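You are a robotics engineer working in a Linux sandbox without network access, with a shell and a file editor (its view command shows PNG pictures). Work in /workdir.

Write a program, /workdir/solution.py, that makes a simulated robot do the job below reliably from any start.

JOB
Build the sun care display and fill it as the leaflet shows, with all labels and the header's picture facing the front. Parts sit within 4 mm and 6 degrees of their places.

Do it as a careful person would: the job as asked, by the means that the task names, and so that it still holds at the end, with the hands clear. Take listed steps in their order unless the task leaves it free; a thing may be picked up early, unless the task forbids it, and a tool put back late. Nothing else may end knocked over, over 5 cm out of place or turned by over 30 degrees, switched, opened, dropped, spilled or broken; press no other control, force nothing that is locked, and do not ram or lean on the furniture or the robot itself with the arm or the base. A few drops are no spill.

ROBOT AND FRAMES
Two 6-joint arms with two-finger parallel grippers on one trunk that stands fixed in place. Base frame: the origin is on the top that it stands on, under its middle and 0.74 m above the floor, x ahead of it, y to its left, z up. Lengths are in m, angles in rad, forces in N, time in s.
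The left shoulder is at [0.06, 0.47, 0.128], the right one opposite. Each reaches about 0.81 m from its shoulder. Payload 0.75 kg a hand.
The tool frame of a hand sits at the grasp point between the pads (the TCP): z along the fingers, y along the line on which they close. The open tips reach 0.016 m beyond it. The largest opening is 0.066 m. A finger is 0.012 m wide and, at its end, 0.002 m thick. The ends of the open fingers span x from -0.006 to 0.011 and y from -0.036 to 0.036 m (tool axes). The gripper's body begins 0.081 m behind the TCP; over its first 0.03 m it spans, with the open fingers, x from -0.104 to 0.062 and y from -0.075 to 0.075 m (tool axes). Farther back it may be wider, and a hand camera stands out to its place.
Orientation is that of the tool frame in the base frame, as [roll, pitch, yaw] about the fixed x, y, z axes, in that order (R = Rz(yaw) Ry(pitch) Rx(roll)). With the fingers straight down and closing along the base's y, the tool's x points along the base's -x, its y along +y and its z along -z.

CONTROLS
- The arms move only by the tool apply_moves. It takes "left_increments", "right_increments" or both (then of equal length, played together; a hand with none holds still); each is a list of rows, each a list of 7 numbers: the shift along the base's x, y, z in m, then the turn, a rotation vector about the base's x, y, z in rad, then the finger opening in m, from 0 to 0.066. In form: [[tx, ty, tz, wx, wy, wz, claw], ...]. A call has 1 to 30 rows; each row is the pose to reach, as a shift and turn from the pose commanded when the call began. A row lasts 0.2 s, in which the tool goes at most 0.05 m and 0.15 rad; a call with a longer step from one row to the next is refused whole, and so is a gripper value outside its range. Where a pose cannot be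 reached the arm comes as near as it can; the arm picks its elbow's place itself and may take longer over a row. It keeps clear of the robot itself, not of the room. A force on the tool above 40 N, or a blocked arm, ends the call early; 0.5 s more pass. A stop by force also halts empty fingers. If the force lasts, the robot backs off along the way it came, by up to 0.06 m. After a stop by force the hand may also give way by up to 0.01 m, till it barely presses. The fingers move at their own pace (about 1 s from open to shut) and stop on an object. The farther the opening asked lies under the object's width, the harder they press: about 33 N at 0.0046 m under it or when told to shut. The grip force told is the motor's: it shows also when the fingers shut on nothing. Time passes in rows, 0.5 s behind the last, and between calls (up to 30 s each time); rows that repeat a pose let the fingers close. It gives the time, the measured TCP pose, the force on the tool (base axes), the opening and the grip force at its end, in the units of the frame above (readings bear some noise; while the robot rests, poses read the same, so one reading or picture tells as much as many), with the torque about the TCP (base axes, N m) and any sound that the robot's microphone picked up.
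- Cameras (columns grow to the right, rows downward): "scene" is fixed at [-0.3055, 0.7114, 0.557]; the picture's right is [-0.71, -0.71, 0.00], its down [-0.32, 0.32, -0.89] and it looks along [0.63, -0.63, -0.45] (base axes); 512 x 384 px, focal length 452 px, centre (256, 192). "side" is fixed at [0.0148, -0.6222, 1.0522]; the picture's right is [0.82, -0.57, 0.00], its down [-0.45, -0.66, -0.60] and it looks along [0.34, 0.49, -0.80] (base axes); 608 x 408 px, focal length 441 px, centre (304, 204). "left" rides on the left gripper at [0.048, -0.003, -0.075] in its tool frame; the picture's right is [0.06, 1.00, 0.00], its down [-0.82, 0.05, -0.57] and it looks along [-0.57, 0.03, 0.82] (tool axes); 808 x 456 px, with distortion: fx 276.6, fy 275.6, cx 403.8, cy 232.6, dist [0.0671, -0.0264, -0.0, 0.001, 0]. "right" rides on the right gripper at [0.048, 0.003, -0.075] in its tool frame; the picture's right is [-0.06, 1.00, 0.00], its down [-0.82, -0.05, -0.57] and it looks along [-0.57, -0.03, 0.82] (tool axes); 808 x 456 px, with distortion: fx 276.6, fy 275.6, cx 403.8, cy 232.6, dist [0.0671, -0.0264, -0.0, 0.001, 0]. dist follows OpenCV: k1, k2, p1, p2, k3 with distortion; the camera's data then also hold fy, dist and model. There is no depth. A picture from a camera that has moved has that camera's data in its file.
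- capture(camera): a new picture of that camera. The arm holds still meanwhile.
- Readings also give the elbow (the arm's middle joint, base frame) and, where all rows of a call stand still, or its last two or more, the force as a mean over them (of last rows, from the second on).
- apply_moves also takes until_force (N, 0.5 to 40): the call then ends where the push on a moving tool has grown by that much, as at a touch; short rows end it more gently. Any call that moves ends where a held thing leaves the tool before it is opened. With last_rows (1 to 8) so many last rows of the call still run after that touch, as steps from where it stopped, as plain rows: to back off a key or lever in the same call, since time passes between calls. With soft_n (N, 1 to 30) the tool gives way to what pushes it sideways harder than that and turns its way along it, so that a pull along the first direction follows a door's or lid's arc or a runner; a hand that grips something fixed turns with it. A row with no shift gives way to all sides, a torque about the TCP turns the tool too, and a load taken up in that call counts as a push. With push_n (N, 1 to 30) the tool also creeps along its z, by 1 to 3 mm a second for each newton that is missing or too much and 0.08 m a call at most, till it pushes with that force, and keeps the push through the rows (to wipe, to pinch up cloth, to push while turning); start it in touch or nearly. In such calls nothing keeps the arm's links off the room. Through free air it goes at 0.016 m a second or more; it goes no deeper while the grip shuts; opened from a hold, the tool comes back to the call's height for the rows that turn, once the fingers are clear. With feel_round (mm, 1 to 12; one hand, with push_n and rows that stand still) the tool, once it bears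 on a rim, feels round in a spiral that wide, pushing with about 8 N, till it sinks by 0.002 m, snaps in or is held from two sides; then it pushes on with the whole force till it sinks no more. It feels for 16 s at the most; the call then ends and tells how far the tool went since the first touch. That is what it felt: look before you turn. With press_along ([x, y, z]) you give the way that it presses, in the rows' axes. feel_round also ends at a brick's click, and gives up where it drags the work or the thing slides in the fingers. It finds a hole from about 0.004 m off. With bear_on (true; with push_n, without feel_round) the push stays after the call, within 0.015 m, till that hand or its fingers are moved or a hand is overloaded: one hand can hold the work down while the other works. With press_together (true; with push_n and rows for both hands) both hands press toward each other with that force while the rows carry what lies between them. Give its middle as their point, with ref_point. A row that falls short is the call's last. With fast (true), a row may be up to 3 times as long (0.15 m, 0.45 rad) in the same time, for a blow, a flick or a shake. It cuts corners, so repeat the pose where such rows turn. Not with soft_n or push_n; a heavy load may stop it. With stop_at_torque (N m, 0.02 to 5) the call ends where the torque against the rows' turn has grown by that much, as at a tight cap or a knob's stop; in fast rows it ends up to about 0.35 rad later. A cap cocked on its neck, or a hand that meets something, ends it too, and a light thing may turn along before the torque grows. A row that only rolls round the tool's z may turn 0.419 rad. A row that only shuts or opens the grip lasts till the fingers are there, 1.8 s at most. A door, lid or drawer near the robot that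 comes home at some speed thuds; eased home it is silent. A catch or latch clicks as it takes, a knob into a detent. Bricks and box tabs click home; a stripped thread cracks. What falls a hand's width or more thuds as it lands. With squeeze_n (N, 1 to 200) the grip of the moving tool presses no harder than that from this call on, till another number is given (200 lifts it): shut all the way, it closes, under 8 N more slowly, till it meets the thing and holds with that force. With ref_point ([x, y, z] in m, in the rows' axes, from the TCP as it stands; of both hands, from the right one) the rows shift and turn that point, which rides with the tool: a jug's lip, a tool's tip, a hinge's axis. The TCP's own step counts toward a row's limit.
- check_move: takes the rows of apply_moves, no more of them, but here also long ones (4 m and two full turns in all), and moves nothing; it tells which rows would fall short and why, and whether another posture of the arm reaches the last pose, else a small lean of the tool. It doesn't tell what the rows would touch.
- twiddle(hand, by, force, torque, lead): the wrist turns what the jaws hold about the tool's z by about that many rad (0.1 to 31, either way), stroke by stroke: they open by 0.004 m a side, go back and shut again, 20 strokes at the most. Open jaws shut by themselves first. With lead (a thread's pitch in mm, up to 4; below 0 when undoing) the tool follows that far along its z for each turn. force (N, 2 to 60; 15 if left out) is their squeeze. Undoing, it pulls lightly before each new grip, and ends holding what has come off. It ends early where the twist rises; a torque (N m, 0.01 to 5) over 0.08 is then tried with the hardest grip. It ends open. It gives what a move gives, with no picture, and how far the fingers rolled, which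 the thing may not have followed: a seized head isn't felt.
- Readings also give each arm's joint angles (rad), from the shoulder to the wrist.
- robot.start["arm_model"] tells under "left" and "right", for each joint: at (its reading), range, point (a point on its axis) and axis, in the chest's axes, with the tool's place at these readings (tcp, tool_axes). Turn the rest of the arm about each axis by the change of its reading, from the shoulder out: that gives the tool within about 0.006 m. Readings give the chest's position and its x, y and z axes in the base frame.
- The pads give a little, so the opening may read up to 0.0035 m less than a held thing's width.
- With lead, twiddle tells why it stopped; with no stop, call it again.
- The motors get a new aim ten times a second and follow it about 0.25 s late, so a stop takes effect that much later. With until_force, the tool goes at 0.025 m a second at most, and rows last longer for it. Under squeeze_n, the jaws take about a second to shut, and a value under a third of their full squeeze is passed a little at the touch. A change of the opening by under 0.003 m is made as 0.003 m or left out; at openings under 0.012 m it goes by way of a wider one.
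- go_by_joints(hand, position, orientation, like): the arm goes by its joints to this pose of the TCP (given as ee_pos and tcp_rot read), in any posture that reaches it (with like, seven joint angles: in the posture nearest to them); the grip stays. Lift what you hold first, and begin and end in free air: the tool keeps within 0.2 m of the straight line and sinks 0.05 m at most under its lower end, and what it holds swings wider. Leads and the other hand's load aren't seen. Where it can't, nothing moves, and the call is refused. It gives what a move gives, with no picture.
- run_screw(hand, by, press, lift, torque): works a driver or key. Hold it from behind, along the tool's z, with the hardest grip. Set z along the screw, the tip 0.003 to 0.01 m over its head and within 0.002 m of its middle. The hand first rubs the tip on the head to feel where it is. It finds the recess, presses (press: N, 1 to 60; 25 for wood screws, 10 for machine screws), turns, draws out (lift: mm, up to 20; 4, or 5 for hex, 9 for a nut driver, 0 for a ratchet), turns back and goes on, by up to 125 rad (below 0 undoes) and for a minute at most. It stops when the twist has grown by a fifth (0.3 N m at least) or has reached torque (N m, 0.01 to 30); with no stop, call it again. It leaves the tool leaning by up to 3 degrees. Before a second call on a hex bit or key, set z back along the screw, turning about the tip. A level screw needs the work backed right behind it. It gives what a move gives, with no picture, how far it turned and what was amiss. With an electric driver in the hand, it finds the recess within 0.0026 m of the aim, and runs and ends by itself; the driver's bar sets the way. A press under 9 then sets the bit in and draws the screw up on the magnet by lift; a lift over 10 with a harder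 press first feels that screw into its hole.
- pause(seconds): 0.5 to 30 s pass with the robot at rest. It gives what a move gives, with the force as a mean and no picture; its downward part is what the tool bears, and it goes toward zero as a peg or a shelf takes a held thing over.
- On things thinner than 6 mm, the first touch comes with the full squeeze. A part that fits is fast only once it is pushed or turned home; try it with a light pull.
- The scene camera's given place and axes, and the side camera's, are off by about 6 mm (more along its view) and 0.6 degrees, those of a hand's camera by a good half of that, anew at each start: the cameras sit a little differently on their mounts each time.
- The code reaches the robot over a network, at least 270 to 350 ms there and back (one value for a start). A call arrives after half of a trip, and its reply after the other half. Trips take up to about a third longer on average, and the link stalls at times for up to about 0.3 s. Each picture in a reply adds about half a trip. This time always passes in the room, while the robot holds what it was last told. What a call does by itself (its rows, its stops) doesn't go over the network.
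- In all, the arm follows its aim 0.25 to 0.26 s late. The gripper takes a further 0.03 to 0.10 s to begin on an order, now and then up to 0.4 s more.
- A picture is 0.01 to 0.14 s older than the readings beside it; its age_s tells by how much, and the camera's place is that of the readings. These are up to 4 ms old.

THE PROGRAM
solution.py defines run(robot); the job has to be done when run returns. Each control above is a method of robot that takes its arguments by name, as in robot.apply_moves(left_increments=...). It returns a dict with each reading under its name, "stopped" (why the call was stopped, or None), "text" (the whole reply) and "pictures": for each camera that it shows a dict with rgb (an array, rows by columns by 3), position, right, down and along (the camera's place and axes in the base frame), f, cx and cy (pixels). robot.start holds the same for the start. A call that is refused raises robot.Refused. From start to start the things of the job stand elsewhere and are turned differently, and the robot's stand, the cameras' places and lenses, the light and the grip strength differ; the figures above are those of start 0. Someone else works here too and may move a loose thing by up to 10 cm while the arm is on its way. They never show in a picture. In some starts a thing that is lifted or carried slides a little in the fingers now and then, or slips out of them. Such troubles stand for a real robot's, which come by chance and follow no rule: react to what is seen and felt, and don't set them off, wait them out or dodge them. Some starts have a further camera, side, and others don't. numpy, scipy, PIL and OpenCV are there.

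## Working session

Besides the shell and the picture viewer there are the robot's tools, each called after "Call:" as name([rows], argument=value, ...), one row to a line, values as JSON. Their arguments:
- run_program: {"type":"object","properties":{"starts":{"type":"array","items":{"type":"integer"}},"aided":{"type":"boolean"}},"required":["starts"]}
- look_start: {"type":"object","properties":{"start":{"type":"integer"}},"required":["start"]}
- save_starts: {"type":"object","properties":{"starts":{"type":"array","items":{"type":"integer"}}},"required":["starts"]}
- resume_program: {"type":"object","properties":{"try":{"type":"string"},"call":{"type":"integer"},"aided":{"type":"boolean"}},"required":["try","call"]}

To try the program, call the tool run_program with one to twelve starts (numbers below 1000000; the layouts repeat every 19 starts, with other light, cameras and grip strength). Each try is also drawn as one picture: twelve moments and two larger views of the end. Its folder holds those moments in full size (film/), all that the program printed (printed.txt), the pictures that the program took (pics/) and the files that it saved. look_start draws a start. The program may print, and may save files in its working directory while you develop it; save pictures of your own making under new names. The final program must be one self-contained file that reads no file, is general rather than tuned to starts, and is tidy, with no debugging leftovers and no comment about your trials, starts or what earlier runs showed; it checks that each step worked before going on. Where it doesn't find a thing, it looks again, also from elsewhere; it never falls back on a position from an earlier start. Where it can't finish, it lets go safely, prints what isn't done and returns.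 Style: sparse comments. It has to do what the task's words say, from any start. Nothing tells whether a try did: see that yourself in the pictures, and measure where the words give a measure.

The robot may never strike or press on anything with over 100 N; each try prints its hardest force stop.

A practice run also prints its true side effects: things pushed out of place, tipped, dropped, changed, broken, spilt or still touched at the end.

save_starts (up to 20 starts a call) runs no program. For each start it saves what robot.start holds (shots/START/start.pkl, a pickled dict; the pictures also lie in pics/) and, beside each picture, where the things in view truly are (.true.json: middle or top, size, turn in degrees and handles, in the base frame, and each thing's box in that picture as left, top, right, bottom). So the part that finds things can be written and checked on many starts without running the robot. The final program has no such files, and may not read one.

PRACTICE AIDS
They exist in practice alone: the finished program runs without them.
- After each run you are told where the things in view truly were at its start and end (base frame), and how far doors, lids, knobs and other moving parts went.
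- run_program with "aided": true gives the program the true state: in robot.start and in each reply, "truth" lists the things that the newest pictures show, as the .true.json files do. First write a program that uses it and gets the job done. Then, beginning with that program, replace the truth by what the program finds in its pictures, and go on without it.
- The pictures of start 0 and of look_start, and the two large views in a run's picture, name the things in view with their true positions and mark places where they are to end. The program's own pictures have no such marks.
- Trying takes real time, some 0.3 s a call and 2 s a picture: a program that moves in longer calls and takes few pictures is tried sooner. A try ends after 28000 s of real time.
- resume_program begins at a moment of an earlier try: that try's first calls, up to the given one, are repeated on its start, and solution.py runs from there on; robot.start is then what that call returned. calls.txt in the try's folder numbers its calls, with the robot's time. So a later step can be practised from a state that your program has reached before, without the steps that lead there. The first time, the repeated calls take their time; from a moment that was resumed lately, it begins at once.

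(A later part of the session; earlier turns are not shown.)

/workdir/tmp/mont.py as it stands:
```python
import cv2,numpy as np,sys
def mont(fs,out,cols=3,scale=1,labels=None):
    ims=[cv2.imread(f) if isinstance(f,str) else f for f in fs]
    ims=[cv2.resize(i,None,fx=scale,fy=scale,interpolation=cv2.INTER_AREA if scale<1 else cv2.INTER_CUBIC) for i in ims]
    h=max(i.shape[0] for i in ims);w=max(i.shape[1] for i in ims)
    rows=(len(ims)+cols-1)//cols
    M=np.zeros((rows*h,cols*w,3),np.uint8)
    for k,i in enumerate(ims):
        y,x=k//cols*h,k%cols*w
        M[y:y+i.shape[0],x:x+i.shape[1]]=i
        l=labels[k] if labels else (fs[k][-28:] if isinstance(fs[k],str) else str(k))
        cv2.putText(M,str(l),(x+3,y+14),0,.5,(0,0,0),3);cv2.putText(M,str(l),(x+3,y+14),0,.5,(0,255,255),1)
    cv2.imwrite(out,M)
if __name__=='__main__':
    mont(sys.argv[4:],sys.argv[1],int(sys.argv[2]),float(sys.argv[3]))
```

View /workdir/tmp/m1.png

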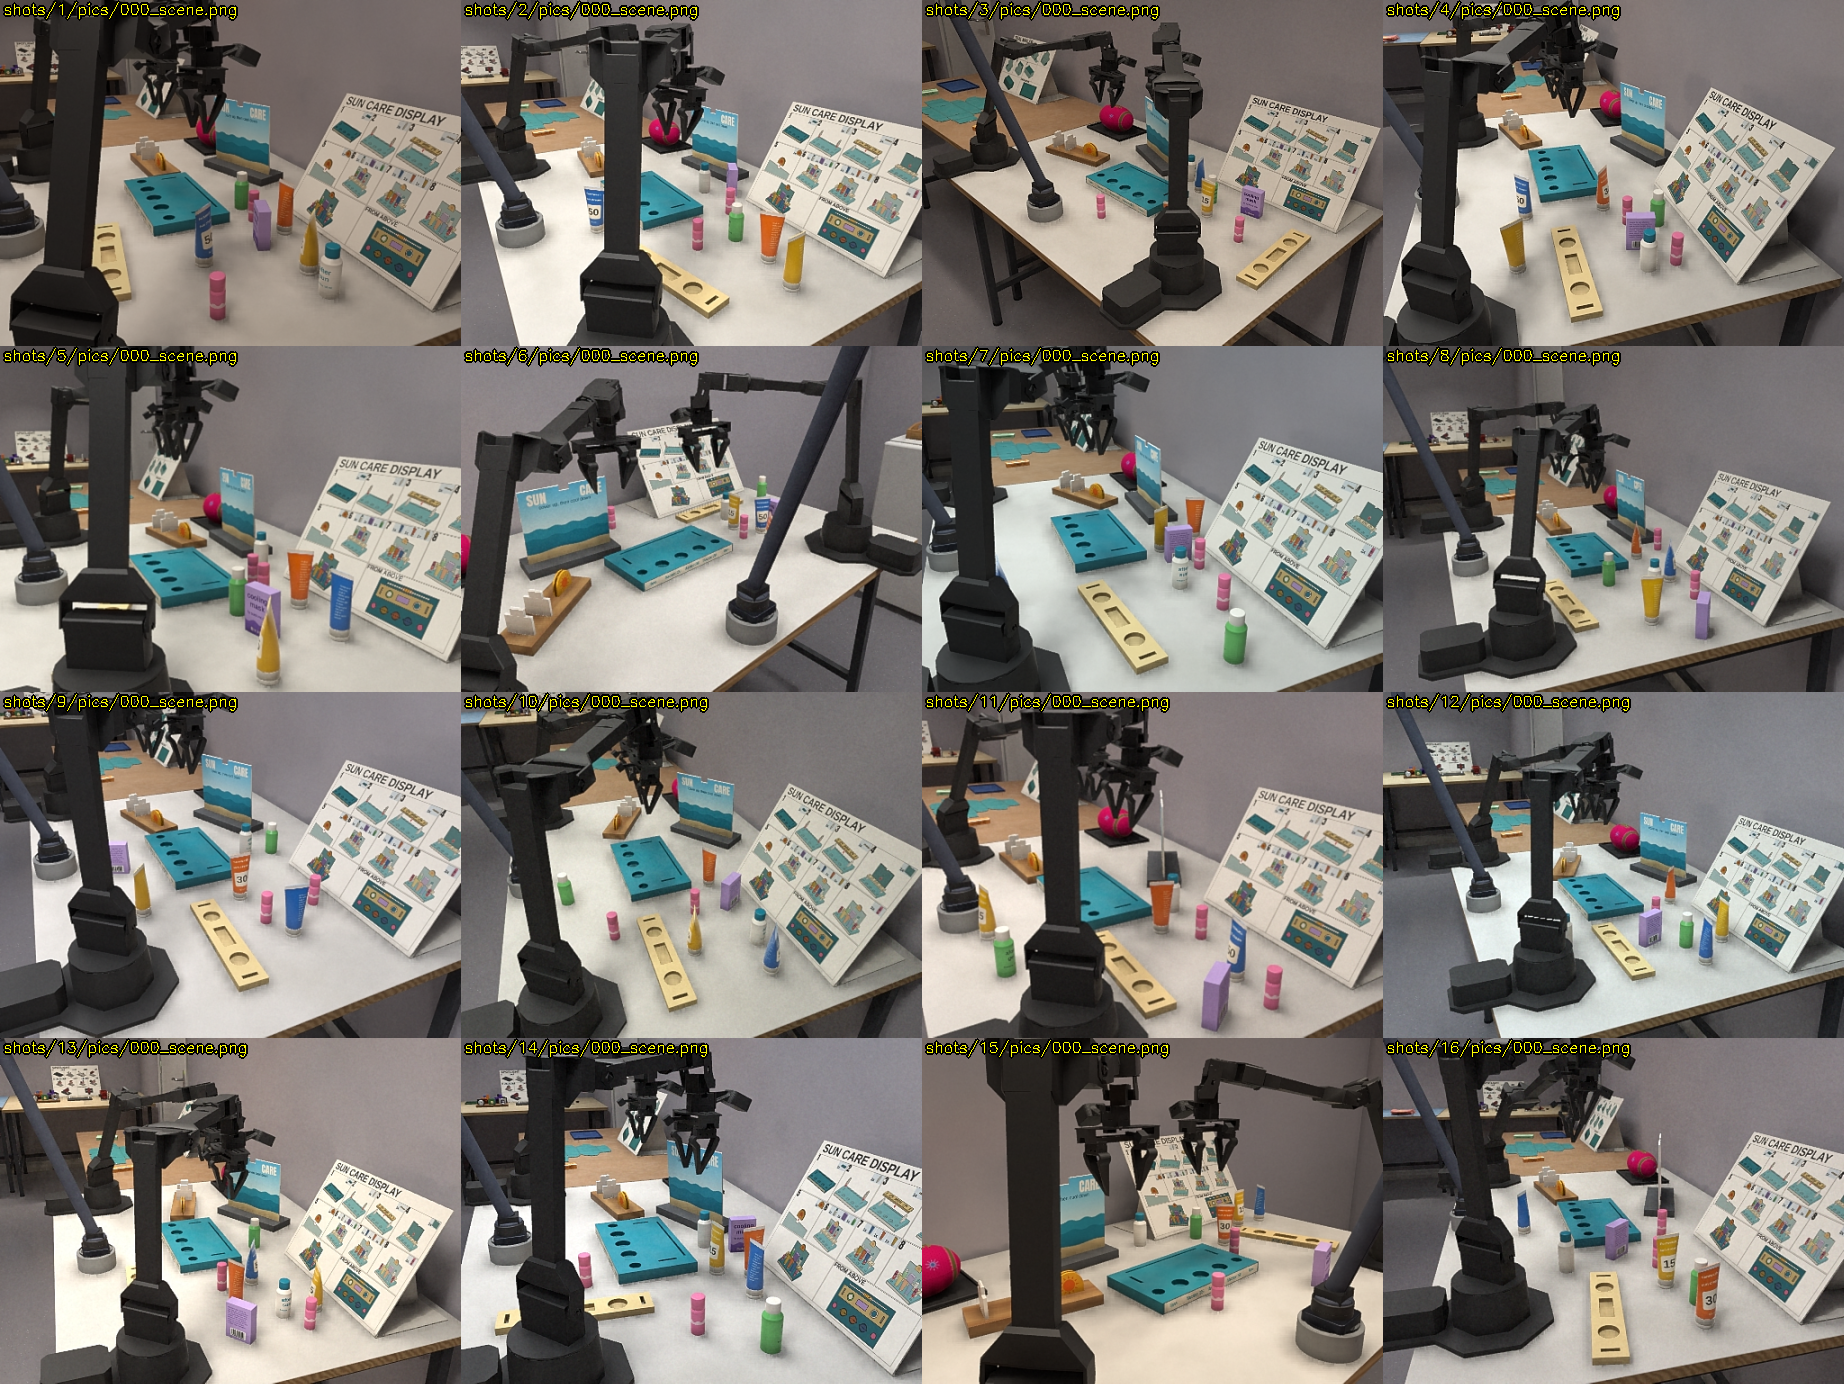

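View /workdir/tmp/m2.png

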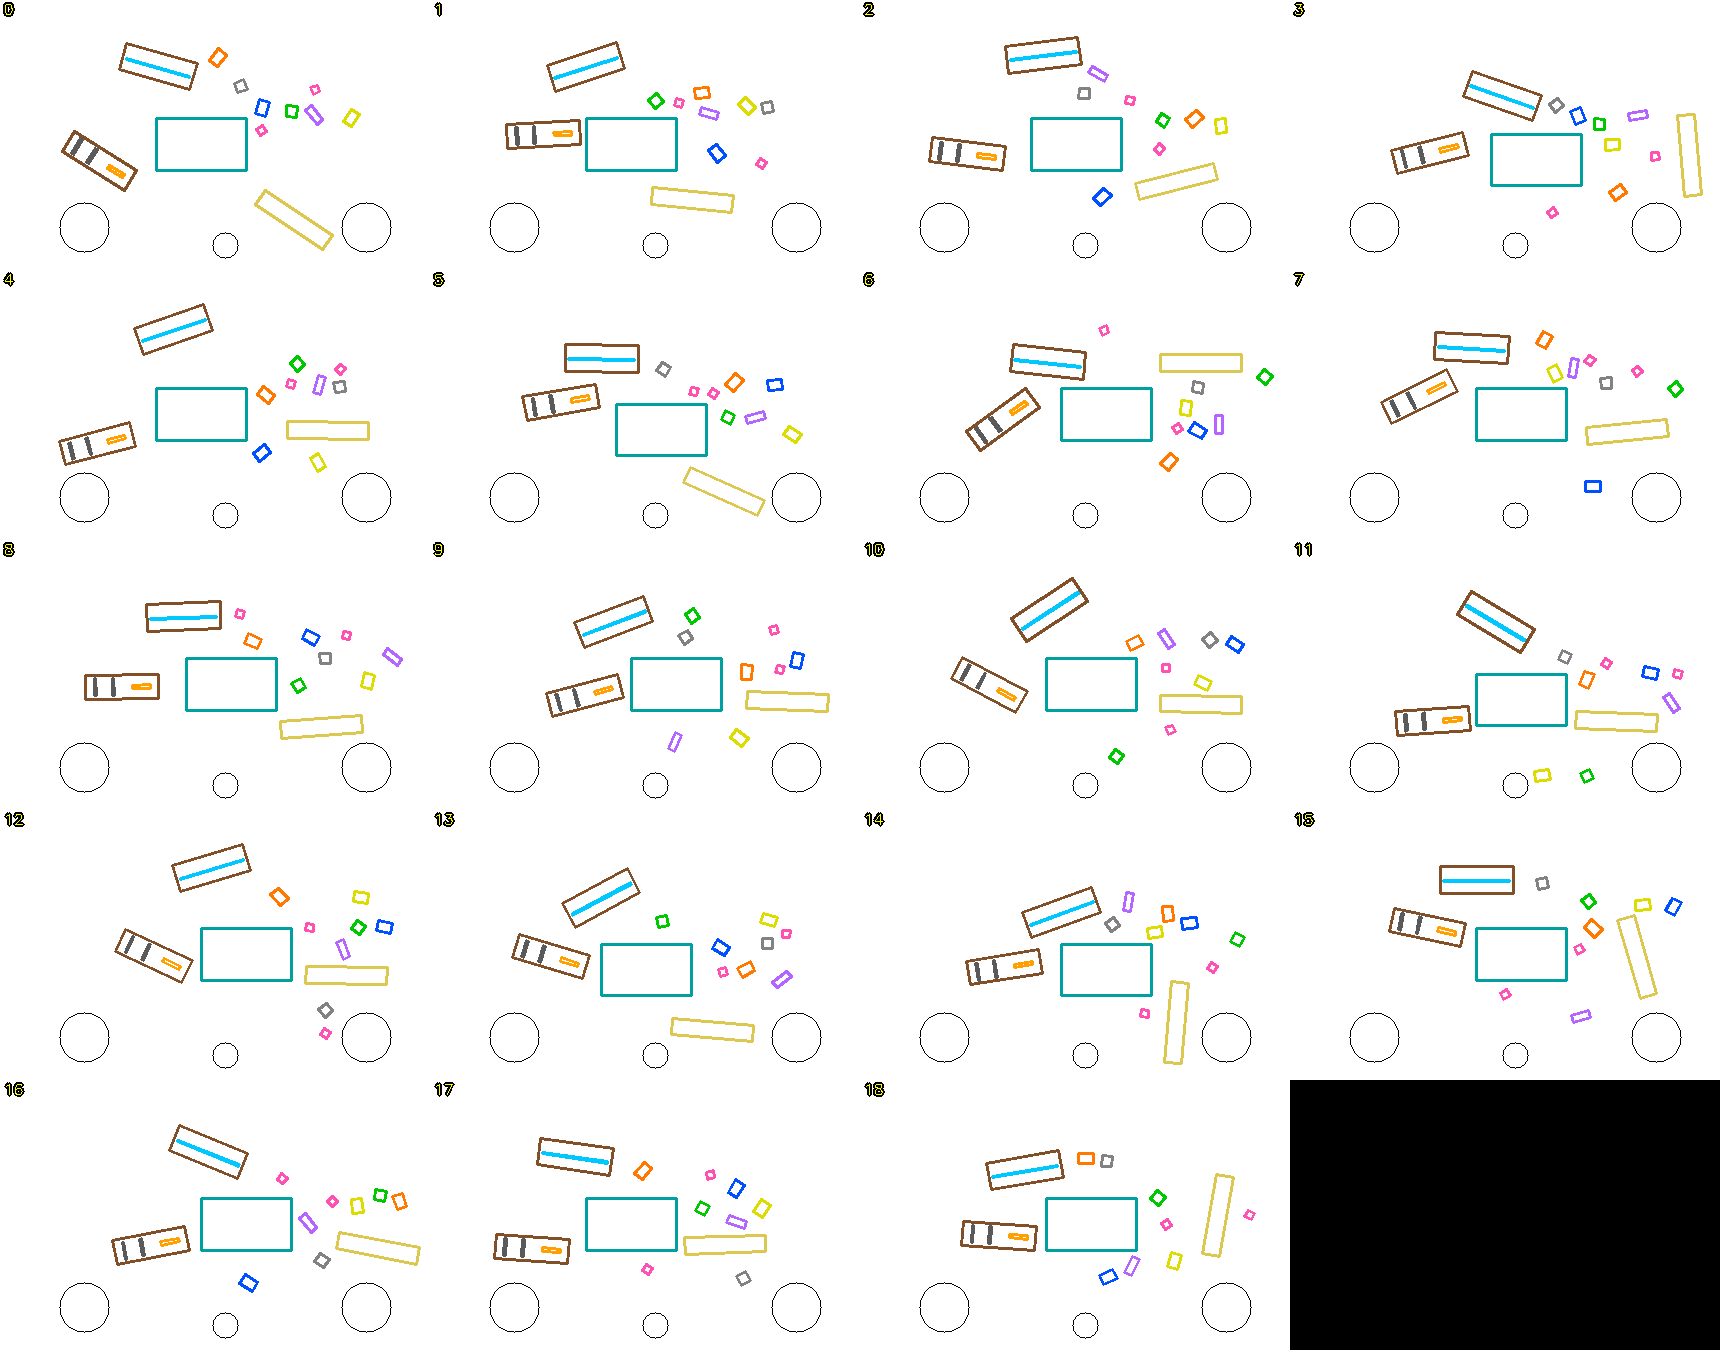

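```bash
cd /workdir; cat > tmp/cam.py <<'E'
import numpy as np,cv2,pickle,json
def load(s): return pickle.load(open(f'shots/{s}/start.pkl','rb'))
def Rc(p): return np.array([p['right'],p['down'],p['along']]).T
def ray(p,u,v):
    d=np.array([(u-p['cx'])/p['f'],(v-p['cy'])/p.get('fy',p['f']),1]); return Rc(p)@d
def proj(p,X):
    c=(np.atleast_2d(X)-p['position'])@Rc(p)
    return np.c_[c[:,0]/c[:,2]*p['f']+p['cx'],c[:,1]/c[:,2]*p.get('fy',p['f'])+p['cy']]
def tri(ps,uvs):
    A=np.zeros((3,3));b=np.zeros(3)
    for p,uv in zip(ps,uvs):
        d=ray(p,*uv);d/=np.linalg.norm(d);M=np.eye(3)-np.outer(d,d);A+=M;b+=M@p['position']
    return np.linalg.solve(A,b)
E
python3 - <<'E'
import sys;sys.path.insert(0,'tmp')
from cam import *
np.set_printoptions(precision=3,suppress=True)
p=load(0)['pictures']['side']
for uv in [(354,206),(459,316)]:
    d=ray(p,*uv);print(p['position']-d*p['position'][2]/d[2])
p1=load(15)['pictures']['side']
for uv in [(1574-1216,636-408),(1728-1216,749-408)]:
    d=ray(p1,*uv);print(p1['position']-d*p1['position'][2]/d[2])
for s in range(19):
    P=load(s)['pictures']
    print(s,*[(c,P[c]['position'],round(P[c]['f']),P[c]['rgb'].shape[:2]) for c in ('scene','side')],P['left']['f'],P['left']['fy'],P['right']['f'],P['left']['cx'],P['left']['cy'],P['left']['dist'])
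im=cv2.imread('shots/15/pics/000_side.png')[100:360,340:608]
cv2.imwrite('tmp/a.png',cv2.resize(im,None,fx=4,fy=4,interpolation=cv2.INTER_CUBIC))
E
```

```text
[ 0.576 -0.068  0.   ]
[ 0.58  -0.486  0.   ]
[ 0.573 -0.151  0.   ]
[ 0.59  -0.574  0.   ]
0 ('scene', array([-0.305,  0.711,  0.557]), 452, (384, 512)) ('side', array([ 0.015, -0.622,  1.052]), 441, (408, 608)) 276.6 275.6 276.6 403.8 232.6 [ 0.067 -0.026 -0.     0.001  0.   ]
1 ('scene', array([ 0.062, -0.859,  0.413]), 479, (384, 512)) ('side', array([-0.014, -0.764,  1.17 ]), 556, (408, 608)) 276.6 275.6 276.6 403.8 232.6 [ 0.067 -0.026 -0.     0.001  0.   ]
2 ('scene', array([-0.08 , -0.86 ,  0.459]), 425, (384, 512)) ('side', array([-0.465, -1.663,  1.471]), 560, (408, 608)) 276.6 275.6 276.6 403.8 232.6 [ 0.067 -0.026 -0.     0.001  0.   ]
3 ('scene', array([-0.585, -1.089,  0.707]), 528, (384, 512)) ('side', array([-0.338,  0.472,  0.795]), 533, (408, 608)) 276.6 275.6 276.6 403.8 232.6 [ 0.067 -0.026 -0.     0.001  0.   ]
4 ('scene', array([ 0.183, -0.964,  0.532]), 436, (384, 512)) ('side', array([-0.184, -0.686,  1.298]), 560, (408, 608)) 276.6 275.6 276.6 403.8 232.6 [ 0.067 -0.026 -0.     0.001  0.   ]
5 ('scene', array([-0.012, -0.96 ,  0.344]), 501, (384, 512)) ('side', array([ 0.58 , -0.724,  0.803]), 369, (408, 608)) 276.6 275.6 276.6 403.8 232.6 [ 0.067 -0.026 -0.     0.001  0.   ]
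6 ('scene', array([-0.408,  0.516,  0.508]), 451, (384, 512)) ('side', array([ 0.148, -0.992,  0.671]), 435, (408, 608)) 276.6 275.6 276.6 403.8 232.6 [ 0.067 -0.026 -0.     0.001  0.   ]
7 ('scene', array([ 0.097, -0.985,  0.452]), 463, (384, 512)) ('side', array([-0.215, -1.278,  1.303]), 560, (408, 608)) 276.6 275.6 276.6 403.8 232.6 [ 0.067 -0.026 -0.     0.001  0.   ]
8 ('scene', array([-0.078, -1.343,  0.509]), 528, (384, 512)) ('side', array([-0.27 , -1.154,  1.462]), 560, (408, 608)) 276.6 275.6 276.6 403.8 232.6 [ 0.067 -0.026 -0.     0.001  0.   ]
9 ('scene', array([ 0.021, -1.012,  0.5  ]), 447, (384, 512)) ('side', array([-0.046, -0.579,  0.992]), 411, (408, 608)) 276.6 275.6 276.6 403.8 232.6 [ 0.067 -0.026 -0.     0.001  0.   ]
10 ('scene', array([ 0.131, -0.925,  0.58 ]), 395, (384, 512)) ('side', array([-0.128, -1.233,  1.363]), 560, (408, 608)) 276.6 275.6 276.6 403.8 232.6 [ 0.067 -0.026 -0.     0.001  0.   ]
11 ('scene', array([-0.11 , -0.986,  0.462]), 515, (384, 512)) ('side', array([-0.156, -0.945,  1.163]), 560, (408, 608)) 276.6 275.6 276.6 403.8 232.6 [ 0.067 -0.026 -0.     0.001  0.   ]
12 ('scene', array([-0.153, -1.36 ,  0.559]), 528, (384, 512)) ('side', array([-0.698, -1.158,  1.231]), 560, (408, 608)) 276.6 275.6 276.6 403.8 232.6 [ 0.067 -0.026 -0.     0.001  0.   ]
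13 ('scene', array([-0.046, -1.203,  0.602]), 528, (384, 512)) ('side', array([0.617, 0.533, 0.932]), 421, (408, 608)) 276.6 275.6 276.6 403.8 232.6 [ 0.067 -0.026 -0.     0.001  0.   ]
14 ('scene', array([ 0.061, -1.048,  0.457]), 515, (384, 512)) ('side', array([-0.098, -0.819,  1.286]), 560, (408, 608)) 276.6 275.6 276.6 403.8 232.6 [ 0.067 -0.026 -0.     0.001  0.   ]
15 ('scene', array([-0.277,  0.622,  0.402]), 483, (384, 512)) ('side', array([-0.048, -0.724,  0.794]), 460, (408, 608)) 276.6 275.6 276.6 403.8 232.6 [ 0.067 -0.026 -0.     0.001  0.   ]
16 ('scene', array([ 0.094, -1.126,  0.417]), 461, (384, 512)) ('side', array([-0.046, -1.073,  1.151]), 525, (408, 608)) 276.6 275.6 276.6 403.8 232.6 [ 0.067 -0.026 -0.     0.001  0.   ]
17 ('scene', array([-0.866,  1.99 ,  0.618]), 528, (384, 512)) ('side', array([-0.087,  0.718,  0.901]), 428, (408, 608)) 276.6 275.6 276.6 403.8 232.6 [ 0.067 -0.026 -0.     0.001  0.   ]
18 ('scene', array([-0.371, -1.576,  0.769]), 528, (384, 512)) ('side', array([ 0.017, -0.825,  1.268]), 522, (408, 608)) 276.6 275.6 276.6 403.8 232.6 [ 0.067 -0.026 -0.     0.001  0.   ]
```

View /workdir/tmp/a.png

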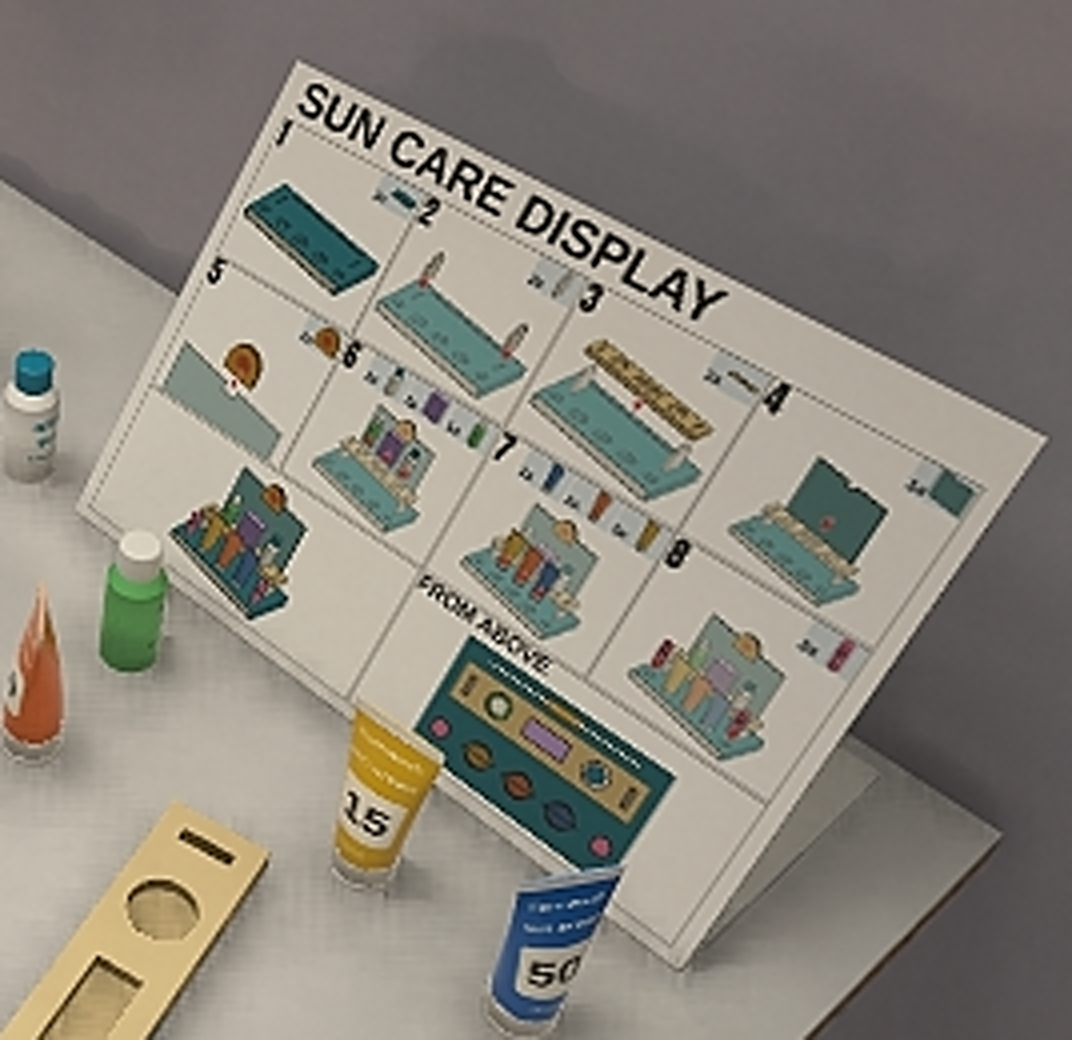

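```bash
cd /workdir; mkdir -p dev; cat > dev/x0.py <<'E'
import numpy as np, cv2, pickle, time, os
from scipy.spatial.transform import Rotation as Rot
np.set_printoptions(precision=4,suppress=True,linewidth=200)
def ori(az,tilt=0,flip=False):
    R=Rot.from_euler('z',az,degrees=True)*Rot.from_euler('y',-tilt,degrees=True)*Rot.from_euler('xyz',[np.pi,0,np.pi])
    return R*Rot.from_euler('z',np.pi) if flip else R
class A:
    def __init__(s,robot,h):
        s.r=robot;s.h=h;s.last=robot.start
        s.p=np.array(robot.start[h+'_ee_pos']);s.R=Rot.from_euler('xyz',robot.start[h+'_tcp_rot']);s.g=robot.start[h+'_finger_gap']
    def go(s,p,R=None,g=None,v=.04,w=.12,**kw):
        p=np.array(p,float);R=s.R if R is None else R;g=s.g if g is None else g
        d=p-s.p;rv=(R*s.R.inv()).as_rotvec()
        n=int(max(1,np.ceil(np.linalg.norm(d)/v),np.ceil(np.linalg.norm(rv)/w)))
        for a in range(0,n,30):
            m=min(30,n-a)
            rows=[[*(d*k/n),*(rv*k/n),g] for k in range(1,m+1)]
            t=time.time()
            s.last=s.r.apply_moves(**{s.h+'_increments':[[float(x) for x in r] for r in rows]},**kw)
        s.p,s.R,s.g=p,R,g
        m=s.last
        print(s.h,'t',m['t'],'to',p,'err mm',(np.array(m[s.h+'_ee_pos'])-p)*1e3,'deg',np.degrees((Rot.from_euler('xyz',m[s.h+'_tcp_rot'])*R.inv()).as_rotvec()),'F',m[s.h+'_contact_force'],m['stopped'],list(m.get('pictures',{})),round(time.time()-t,2))
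        return m
LOG=[]
def snap(robot,c,tag=''):
    t=time.time();m=robot.capture(camera=c);print('cap',c,tag,round(time.time()-t,2))
    m=dict(m);m['tag']=tag;LOG.append(m);return m
def dump():
    pickle.dump(LOG,open('log.pkl','wb'))
E
cat dev/x0.py - > solution.py <<'E'
def run(robot):
    print(os.getcwd(),os.cpu_count(),os.path.exists('/workdir/dev'))
    LOG.append(dict(robot.start))
    L,R=A(robot,'left'),A(robot,'right')
    m=R.go([.38,-.5,.30],ori(0,0));print(m['text']);print(m.keys())
    R.go([.50,-.3,.30],ori(0,30));m=snap(robot,'right');print(m['text'])
    R.go([.56,-.22,.26],ori(0,40));snap(robot,'right')
    R.go([.56,-.34,.26],ori(0,40));snap(robot,'right')
    R.go([.55,-.38,.19],ori(0,35));snap(robot,'right')
    R.go([.55,-.2,.19],ori(0,35));snap(robot,'right')
    R.go([.38,-.3,.20],ori(0,0));snap(robot,'right')
    R.go([.35,-.1,.20],ori(30,0));snap(robot,'right')
    R.go([.35,-.4,.30],ori(0,0))
    L.go([.3,.1,.2],ori(0,0));snap(robot,'left')
    L.go([.3,.08,.1],ori(0,0));snap(robot,'left')
    L.go([.33,.19,.07],ori(0,0));snap(robot,'left')
    L.go([.33,.2,.12],ori(-90,0));snap(robot,'left')
    L.go([.3,.4,.2],ori(-32,0));snap(robot,'left')
    L.go([.26,.44,.13],ori(-32,0));snap(robot,'left')
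    L.go([.26,.39,.12],ori(58,0));snap(robot,'left')
    L.go([.22,.38,.11],ori(-32,0));snap(robot,'left')
    L.go([.45,.25,.25],ori(-16,30));snap(robot,'left')
    snap(robot,'side');snap(robot,'scene')
    dump()
E
```

```text
(no output)
```

Call:
run_program(starts=[0], aided=true)

```text
start 0: the program ran to its end; ended at 48 s after 36 calls; force stops 0; side effects: none; picture: runs/002_start0/film.png
truly, at the start (base frame, m): shelf support middle [0.328, 0.494, 0.044], turned -122.0 degrees; shelf support middle [0.296, 0.444, 0.044], turned -122.0 degrees; display shelf middle [0.083, -0.23, 0.007], turned -124.0 degrees; header board middle [0.591, 0.223, 0.108], turned -106.0 degrees; sun topper middle [0.245, 0.364, 0.04], turned -122.0 degrees; yellow tester tube middle [0.423, -0.422, 0.056], turned 146.0 degrees; orange tester tube middle [0.624, 0.022, 0.056], turned -39.0 degrees; blue tester tube middle [0.456, -0.125, 0.056], turned -18.0 degrees; green tester bottle middle [0.445, -0.222, 0.044], turned 175.0 degrees; white tester bottle middle [0.529, -0.053, 0.044], turned -69.0 degrees; cooling mask carton middle [0.433, -0.298, 0.041], turned 39.0 degrees; lip balm stick middle [0.518, -0.301, 0.035], turned 109.0 degrees; lip balm stick middle [0.382, -0.122, 0.035], turned -55.0 degrees; slotted part holder middle [0.28, 0.418, 0.011], turned -122.0 degrees; slotted board holder middle [0.595, 0.222, 0.011], turned -106.0 degrees; display plinth middle [0.335, 0.08, 0.013], turned -90.0 degrees
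truly, at the end (base frame, m): shelf support middle [0.328, 0.494, 0.044], turned -122.0 degrees; shelf support middle [0.296, 0.444, 0.044], turned -122.0 degrees; display shelf middle [0.083, -0.23, 0.007], turned -124.0 degrees; header board middle [0.591, 0.223, 0.108], turned -106.0 degrees; sun topper middle [0.245, 0.364, 0.04], turned -122.0 degrees; yellow tester tube middle [0.423, -0.422, 0.056], turned 146.0 degrees; orange tester tube middle [0.624, 0.022, 0.056], turned -39.0 degrees; blue tester tube middle [0.456, -0.125, 0.056], turned -18.0 degrees; green tester bottle middle [0.445, -0.222, 0.044], turned 175.0 degrees; white tester bottle middle [0.529, -0.053, 0.044], turned -69.0 degrees; cooling mask carton middle [0.433, -0.298, 0.041], turned 39.0 degrees; lip balm stick middle [0.518, -0.301, 0.035], turned 109.0 degrees; lip balm stick middle [0.382, -0.122, 0.035], turned -55.0 degrees; slotted board holder middle [0.595, 0.222, 0.011], turned -106.0 degrees; display plinth middle [0.335, 0.08, 0.013], turned -90.0 degrees; slotted part holder middle [0.28, 0.418, 0.011], turned -122.0 degrees
right_finger_gap', 'right_grip_force', 'right_joint angles', 'right_elbow', "right joints allow a turn about the tool's z of", 'chest position', 'chest axes', 'truth', 'pictures'])
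right t 3.8 to [ 0.5 -0.3  0.3] err mm [-4.6 -1.9 -1.1] deg [-0.8764  0.8367 -0.5316] F [-6.9, -3.9, -4.9] None [] 1.97
cap right  1.68
taken
right t 5.7 to [ 0.56 -0.22  0.26] err mm [-5.2 -4.1 -1.3] deg [-0.9986  0.6923 -0.5056] F [-7.9, -5.5, -4.0] None [] 1.72
cap right  1.8
right t 7.8 to [ 0.56 -0.34  0.26] err mm [  2.5   3.5 -12.2] deg [-1.1419  1.3765 -0.3221] F [9.7, 4.0, 2.7] None [] 1.86
cap right  1.42
right t 9.8 to [ 0.55 -0.38  0.19] err mm [  0.3   1.6 -10.1] deg [-0.9769  1.0772 -0.2326] F [9.3, 2.7, 2.0] None [] 1.46
cap right  1.43
right t 12.1 to [ 0.55 -0.2   0.19] err mm [-2.7 -1.9 -1. ] deg [-0.7325  0.1052 -0.2486] F [-8.9, -5.9, -3.1] None [] 1.66
cap right  1.68
right t 14.6 to [ 0.38 -0.3   0.2 ] err mm [ 4.2  3.6 -5. ] deg [-1.2942 -0.1176  0.2618] F [7.1, 4.3, 2.5] None [] 1.74
cap right  1.45
right t 17.2 to [ 0.35 -0.1   0.2 ] err mm [-0.5 -3.3  0.7] deg [-0.6762 -0.3864 -0.516 ] F [-6.7, -8.7, -4.7] None [] 1.73
cap right  1.98
right t 20.1 to [ 0.35 -0.4   0.3 ] err mm [ 2.   4.5 -5.5] deg [-1.1265  1.1995  0.3895] F [-0.1, 0.0, -5.1] None [] 2.1
left t 22.4 to [0.3 0.1 0.2] err mm [-2.1  3.9  0.9] deg [ 0.0914 -0.2291  0.0914] F [-5.7, 8.2, -5.0] None [] 2.48
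cap left  2.0
left t 24.3 to [0.3  0.08 0.1 ] err mm [-0.1 -0.1  5.1] deg [-0.2051 -0.4014  0.2051] F [1.5, -1.2, 2.6] None [] 1.34
cap left  1.48
left t 26.2 to [0.33 0.19 0.07] err mm [-2.6 -0.4 -8.3] deg [1.122  0.6884 0.0845] F [5.8, -6.9, -0.7] None [] 1.43
cap left  1.4
left t 30.4 to [0.33 0.2  0.12] err mm [ -3.5   2.9 -11.6] deg [0.9682 2.2137 0.3169] F [1.1, -1.6, -2.0] None [] 4.27
cap left  1.69
left t 33.5 to [0.3 0.4 0.2] err mm [ 1.3 -3.1  1.4] deg [-0.4525  0.4204 -0.4055] F [6.5, -2.1, 2.4] None [] 2.53
cap left  1.43
left t 35.4 to [0.26 0.44 0.13] err mm [ 0.8 -0.5  5.2] deg [-0.46    0.6253 -0.0032] F [5.7, -1.7, 2.2] None [] 1.62
cap left  1.65
left t 39.5 to [0.26 0.39 0.12] err mm [-4.8  2.4  3.4] deg [ 0.9411 -0.0093 -0.2084] F [-5.1, 2.5, -1.8] None [] 3.79
cap left  1.87
left t 43.6 to [0.22 0.38 0.11] err mm [-0.2 -0.8  2.8] deg [-0.2126  0.2657  0.6829] F [4.4, -3.0, 1.9] None [] 3.97
cap left  1.72
left t 46.5 to [0.45 0.25 0.25] err mm [-4.8  2.7 -0.7] deg [-0.1796  0.5639 -0.1496] F [-5.7, 3.8, -2.8] None [] 2.48
cap left  1.44
cap side  1.32
cap scene  0.97
```

```bash
cd /workdir; ls -R runs | head -90; head -40 runs/002_start0/printed.txt; cat runs/002_start0/calls.txt | head -20
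```

```text
runs:
002_start0

runs/002_start0:
calls.txt
film
film.png
log.pkl
pics
printed.txt
solution.py

runs/002_start0/film:
00_0s.png
01_6s.png
02_12s.png
03_12s.png
04_17s.png
05_22s.png
06_30s.png
07_35s.png
08_44s.png
09_44s.png
10_48s.png
11_48s.png

runs/002_start0/pics:
000_left.json
000_left.png
000_right.json
000_right.png
000_scene.json
000_scene.png
000_side.json
000_side.png
003_right.json
003_right.png
006_right.json
006_right.png
008_right.json
008_right.png
010_right.json
010_right.png
013_right.json
013_right.png
015_right.json
015_right.png
018_right.json
018_right.png
022_left.json
022_left.png
024_left.json
024_left.png
026_left.json
026_left.png
029_left.json
029_left.png
031_left.json
031_left.png
034_left.json
034_left.png
036_left.json
036_left.png
039_left.json
039_left.png
041_left.json
041_left.png
042_side.json
042_side.png
043_scene.json
043_scene.png
/workdir/runs/002_start0 2 True
right t 1.8 to [ 0.38 -0.5   0.3 ] err mm [ 4.  -1.9 -6.6] deg [ 0.0936  1.3176 -0.2069] F [-0.5, -1.2, -5.4] None [] 2.18
t: 1.8
left_ee_pos: [0.3996, 0.3442, 0.2438]
left_tcp_rot: [3.138, -0.009, -3.141]
left_contact_force: [0.0, 0.7, 1.5]
left_moment: [0.04, 0.12, -0.01]
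left_finger_gap: 0.066
left_grip_force: 0.0
left_joint angles: [0.356, 0.017, 0.0, 1.499, 0.0, 1.635, 0.354]
left_elbow: [0.1211, 0.4481, 0.4271]
right_ee_pos: [0.384, -0.5019, 0.2934]
right_tcp_rot: [3.14, -0.023, 3.138]
right_contact_force: [-0.5, -1.2, -5.4]
right_moment: [0.02, -0.23, 0.01]
right_finger_gap: 0.066
right_grip_force: 0.0
right_joint angles: [-0.098, -0.077, 0.0, 1.442, -0.002, 1.799, -0.096]
right_elbow: [0.096, -0.4742, 0.432]
right joints allow a turn about the tool's z of: [3.142, -2.967]
chest position: [0.0, 0.0, 0.128]
chest axes: [[1.0, 0.0, 0.0], [0.0, 1.0, 0.0], [0.0, 0.0, 1.0]]
dict_keys(['stopped', 'text', 't', 'left_ee_pos', 'left_tcp_rot', 'left_contact_force', 'left_moment', 'left_finger_gap', 'left_grip_force', 'left_joint angles', 'left_elbow', 'right_ee_pos', 'right_tcp_rot', 'right_contact_force', 'right_moment', 'right_finger_gap', 'right_grip_force', 'right_joint angles', 'right_elbow', "right joints allow a turn about the tool's z of", 'chest position', 'chest axes', 'truth', 'pictures'])
right t 3.8 to [ 0.5 -0.3  0.3] err mm [-4.6 -1.9 -1.1] deg [-0.8764  0.8367 -0.5316] F [-6.9, -3.9, -4.9] None [] 1.97
cap right  1.68
taken
right t 5.7 to [ 0.56 -0.22  0.26] err mm [-5.2 -4.1 -1.3] deg [-0.9986  0.6923 -0.5056] F [-7.9, -5.5, -4.0] None [] 1.72
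cap right  1.8
right t 7.8 to [ 0.56 -0.34  0.26] err mm [  2.5   3.5 -12.2] deg [-1.1419  1.3765 -0.3221] F [9.7, 4.0, 2.7] None [] 1.86
cap right  1.42
right t 9.8 to [ 0.55 -0.38  0.19] err mm [  0.3   1.6 -10.1] deg [-0.9769  1.0772 -0.2326] F [9.3, 2.7, 2.0] None [] 1.46
cap right  1.43
right t 12.1 to [ 0.55 -0.2   0.19] err mm [-2.7 -1.9 -1. ] deg [-0.7325  0.1052 -0.2486] F [-8.9, -5.9, -3.1] None [] 1.66
cap right  1.68
right t 14.6 to [ 0.38 -0.3   0.2 ] err mm [ 4.2  3.6 -5. ] deg [-1.2942 -0.1176  0.2618] F [7.1, 4.3, 2.5] None [] 1.74
cap right  1.45
right t 17.2 to [ 0.35 -0.1   0.2 ] err mm [-0.5 -3.3  0.7] deg [-0.6762 -0.3864 -0.516 ] F [-6.7, -8.7, -4.7] None [] 1.73
cap right  1.98
right t 20.1 to [ 0.35 -0.4   0.3 ] err mm [ 2.   4.5 -5.5] deg [-1.1265  1.1995  0.3895] F [-0.1, 0.0, -5.1] None [] 2.1
left t 22.4 to [0.3 0.1 0.2] err mm [-2.1  3.9  0.9] deg [ 0.0914 -0.2291  0.0914] F [-5.7, 8.2, -5.0] None [] 2.48
1 1.8 s apply_moves
2 3.8 s apply_moves
3 4.1 s capture
4 5.7 s apply_moves
5 6.0 s capture
6 7.8 s apply_moves
7 8.2 s capture
8 9.8 s apply_moves
9 10.1 s capture
10 12.1 s apply_moves
11 12.4 s capture
12 14.6 s apply_moves
13 15.0 s capture
14 17.2 s apply_moves
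15 17.5 s capture
16 20.1 s apply_moves
17 22.4 s apply_moves
18 22.7 s capture
19 24.3 s apply_moves
20 24.6 s capture
```

```bash
cd /workdir; cat > tmp/v.py <<'E'
import sys,cv2
sys.path.insert(0,'/workdir/tmp')
from mont import mont
out,cols,sc=sys.argv[1],int(sys.argv[2]),float(sys.argv[3])
ims=[cv2.imread(f)[::-1,::-1].copy() if ('left' in f or 'right' in f) else cv2.imread(f) for f in sys.argv[4:]]
mont(ims,out,cols,sc,[f.split('/')[-1] for f in sys.argv[4:]])
E
P=runs/002_start0/pics; python3 tmp/v.py tmp/m1.png 2 1.2 $P/00[368]_right.png $P/01[035]_right.png;  python3 tmp/v.py tmp/m2.png 2 1.2 $P/02[2469]_left.png $P/03[1469]_left.png
```

```text
(no output)
```

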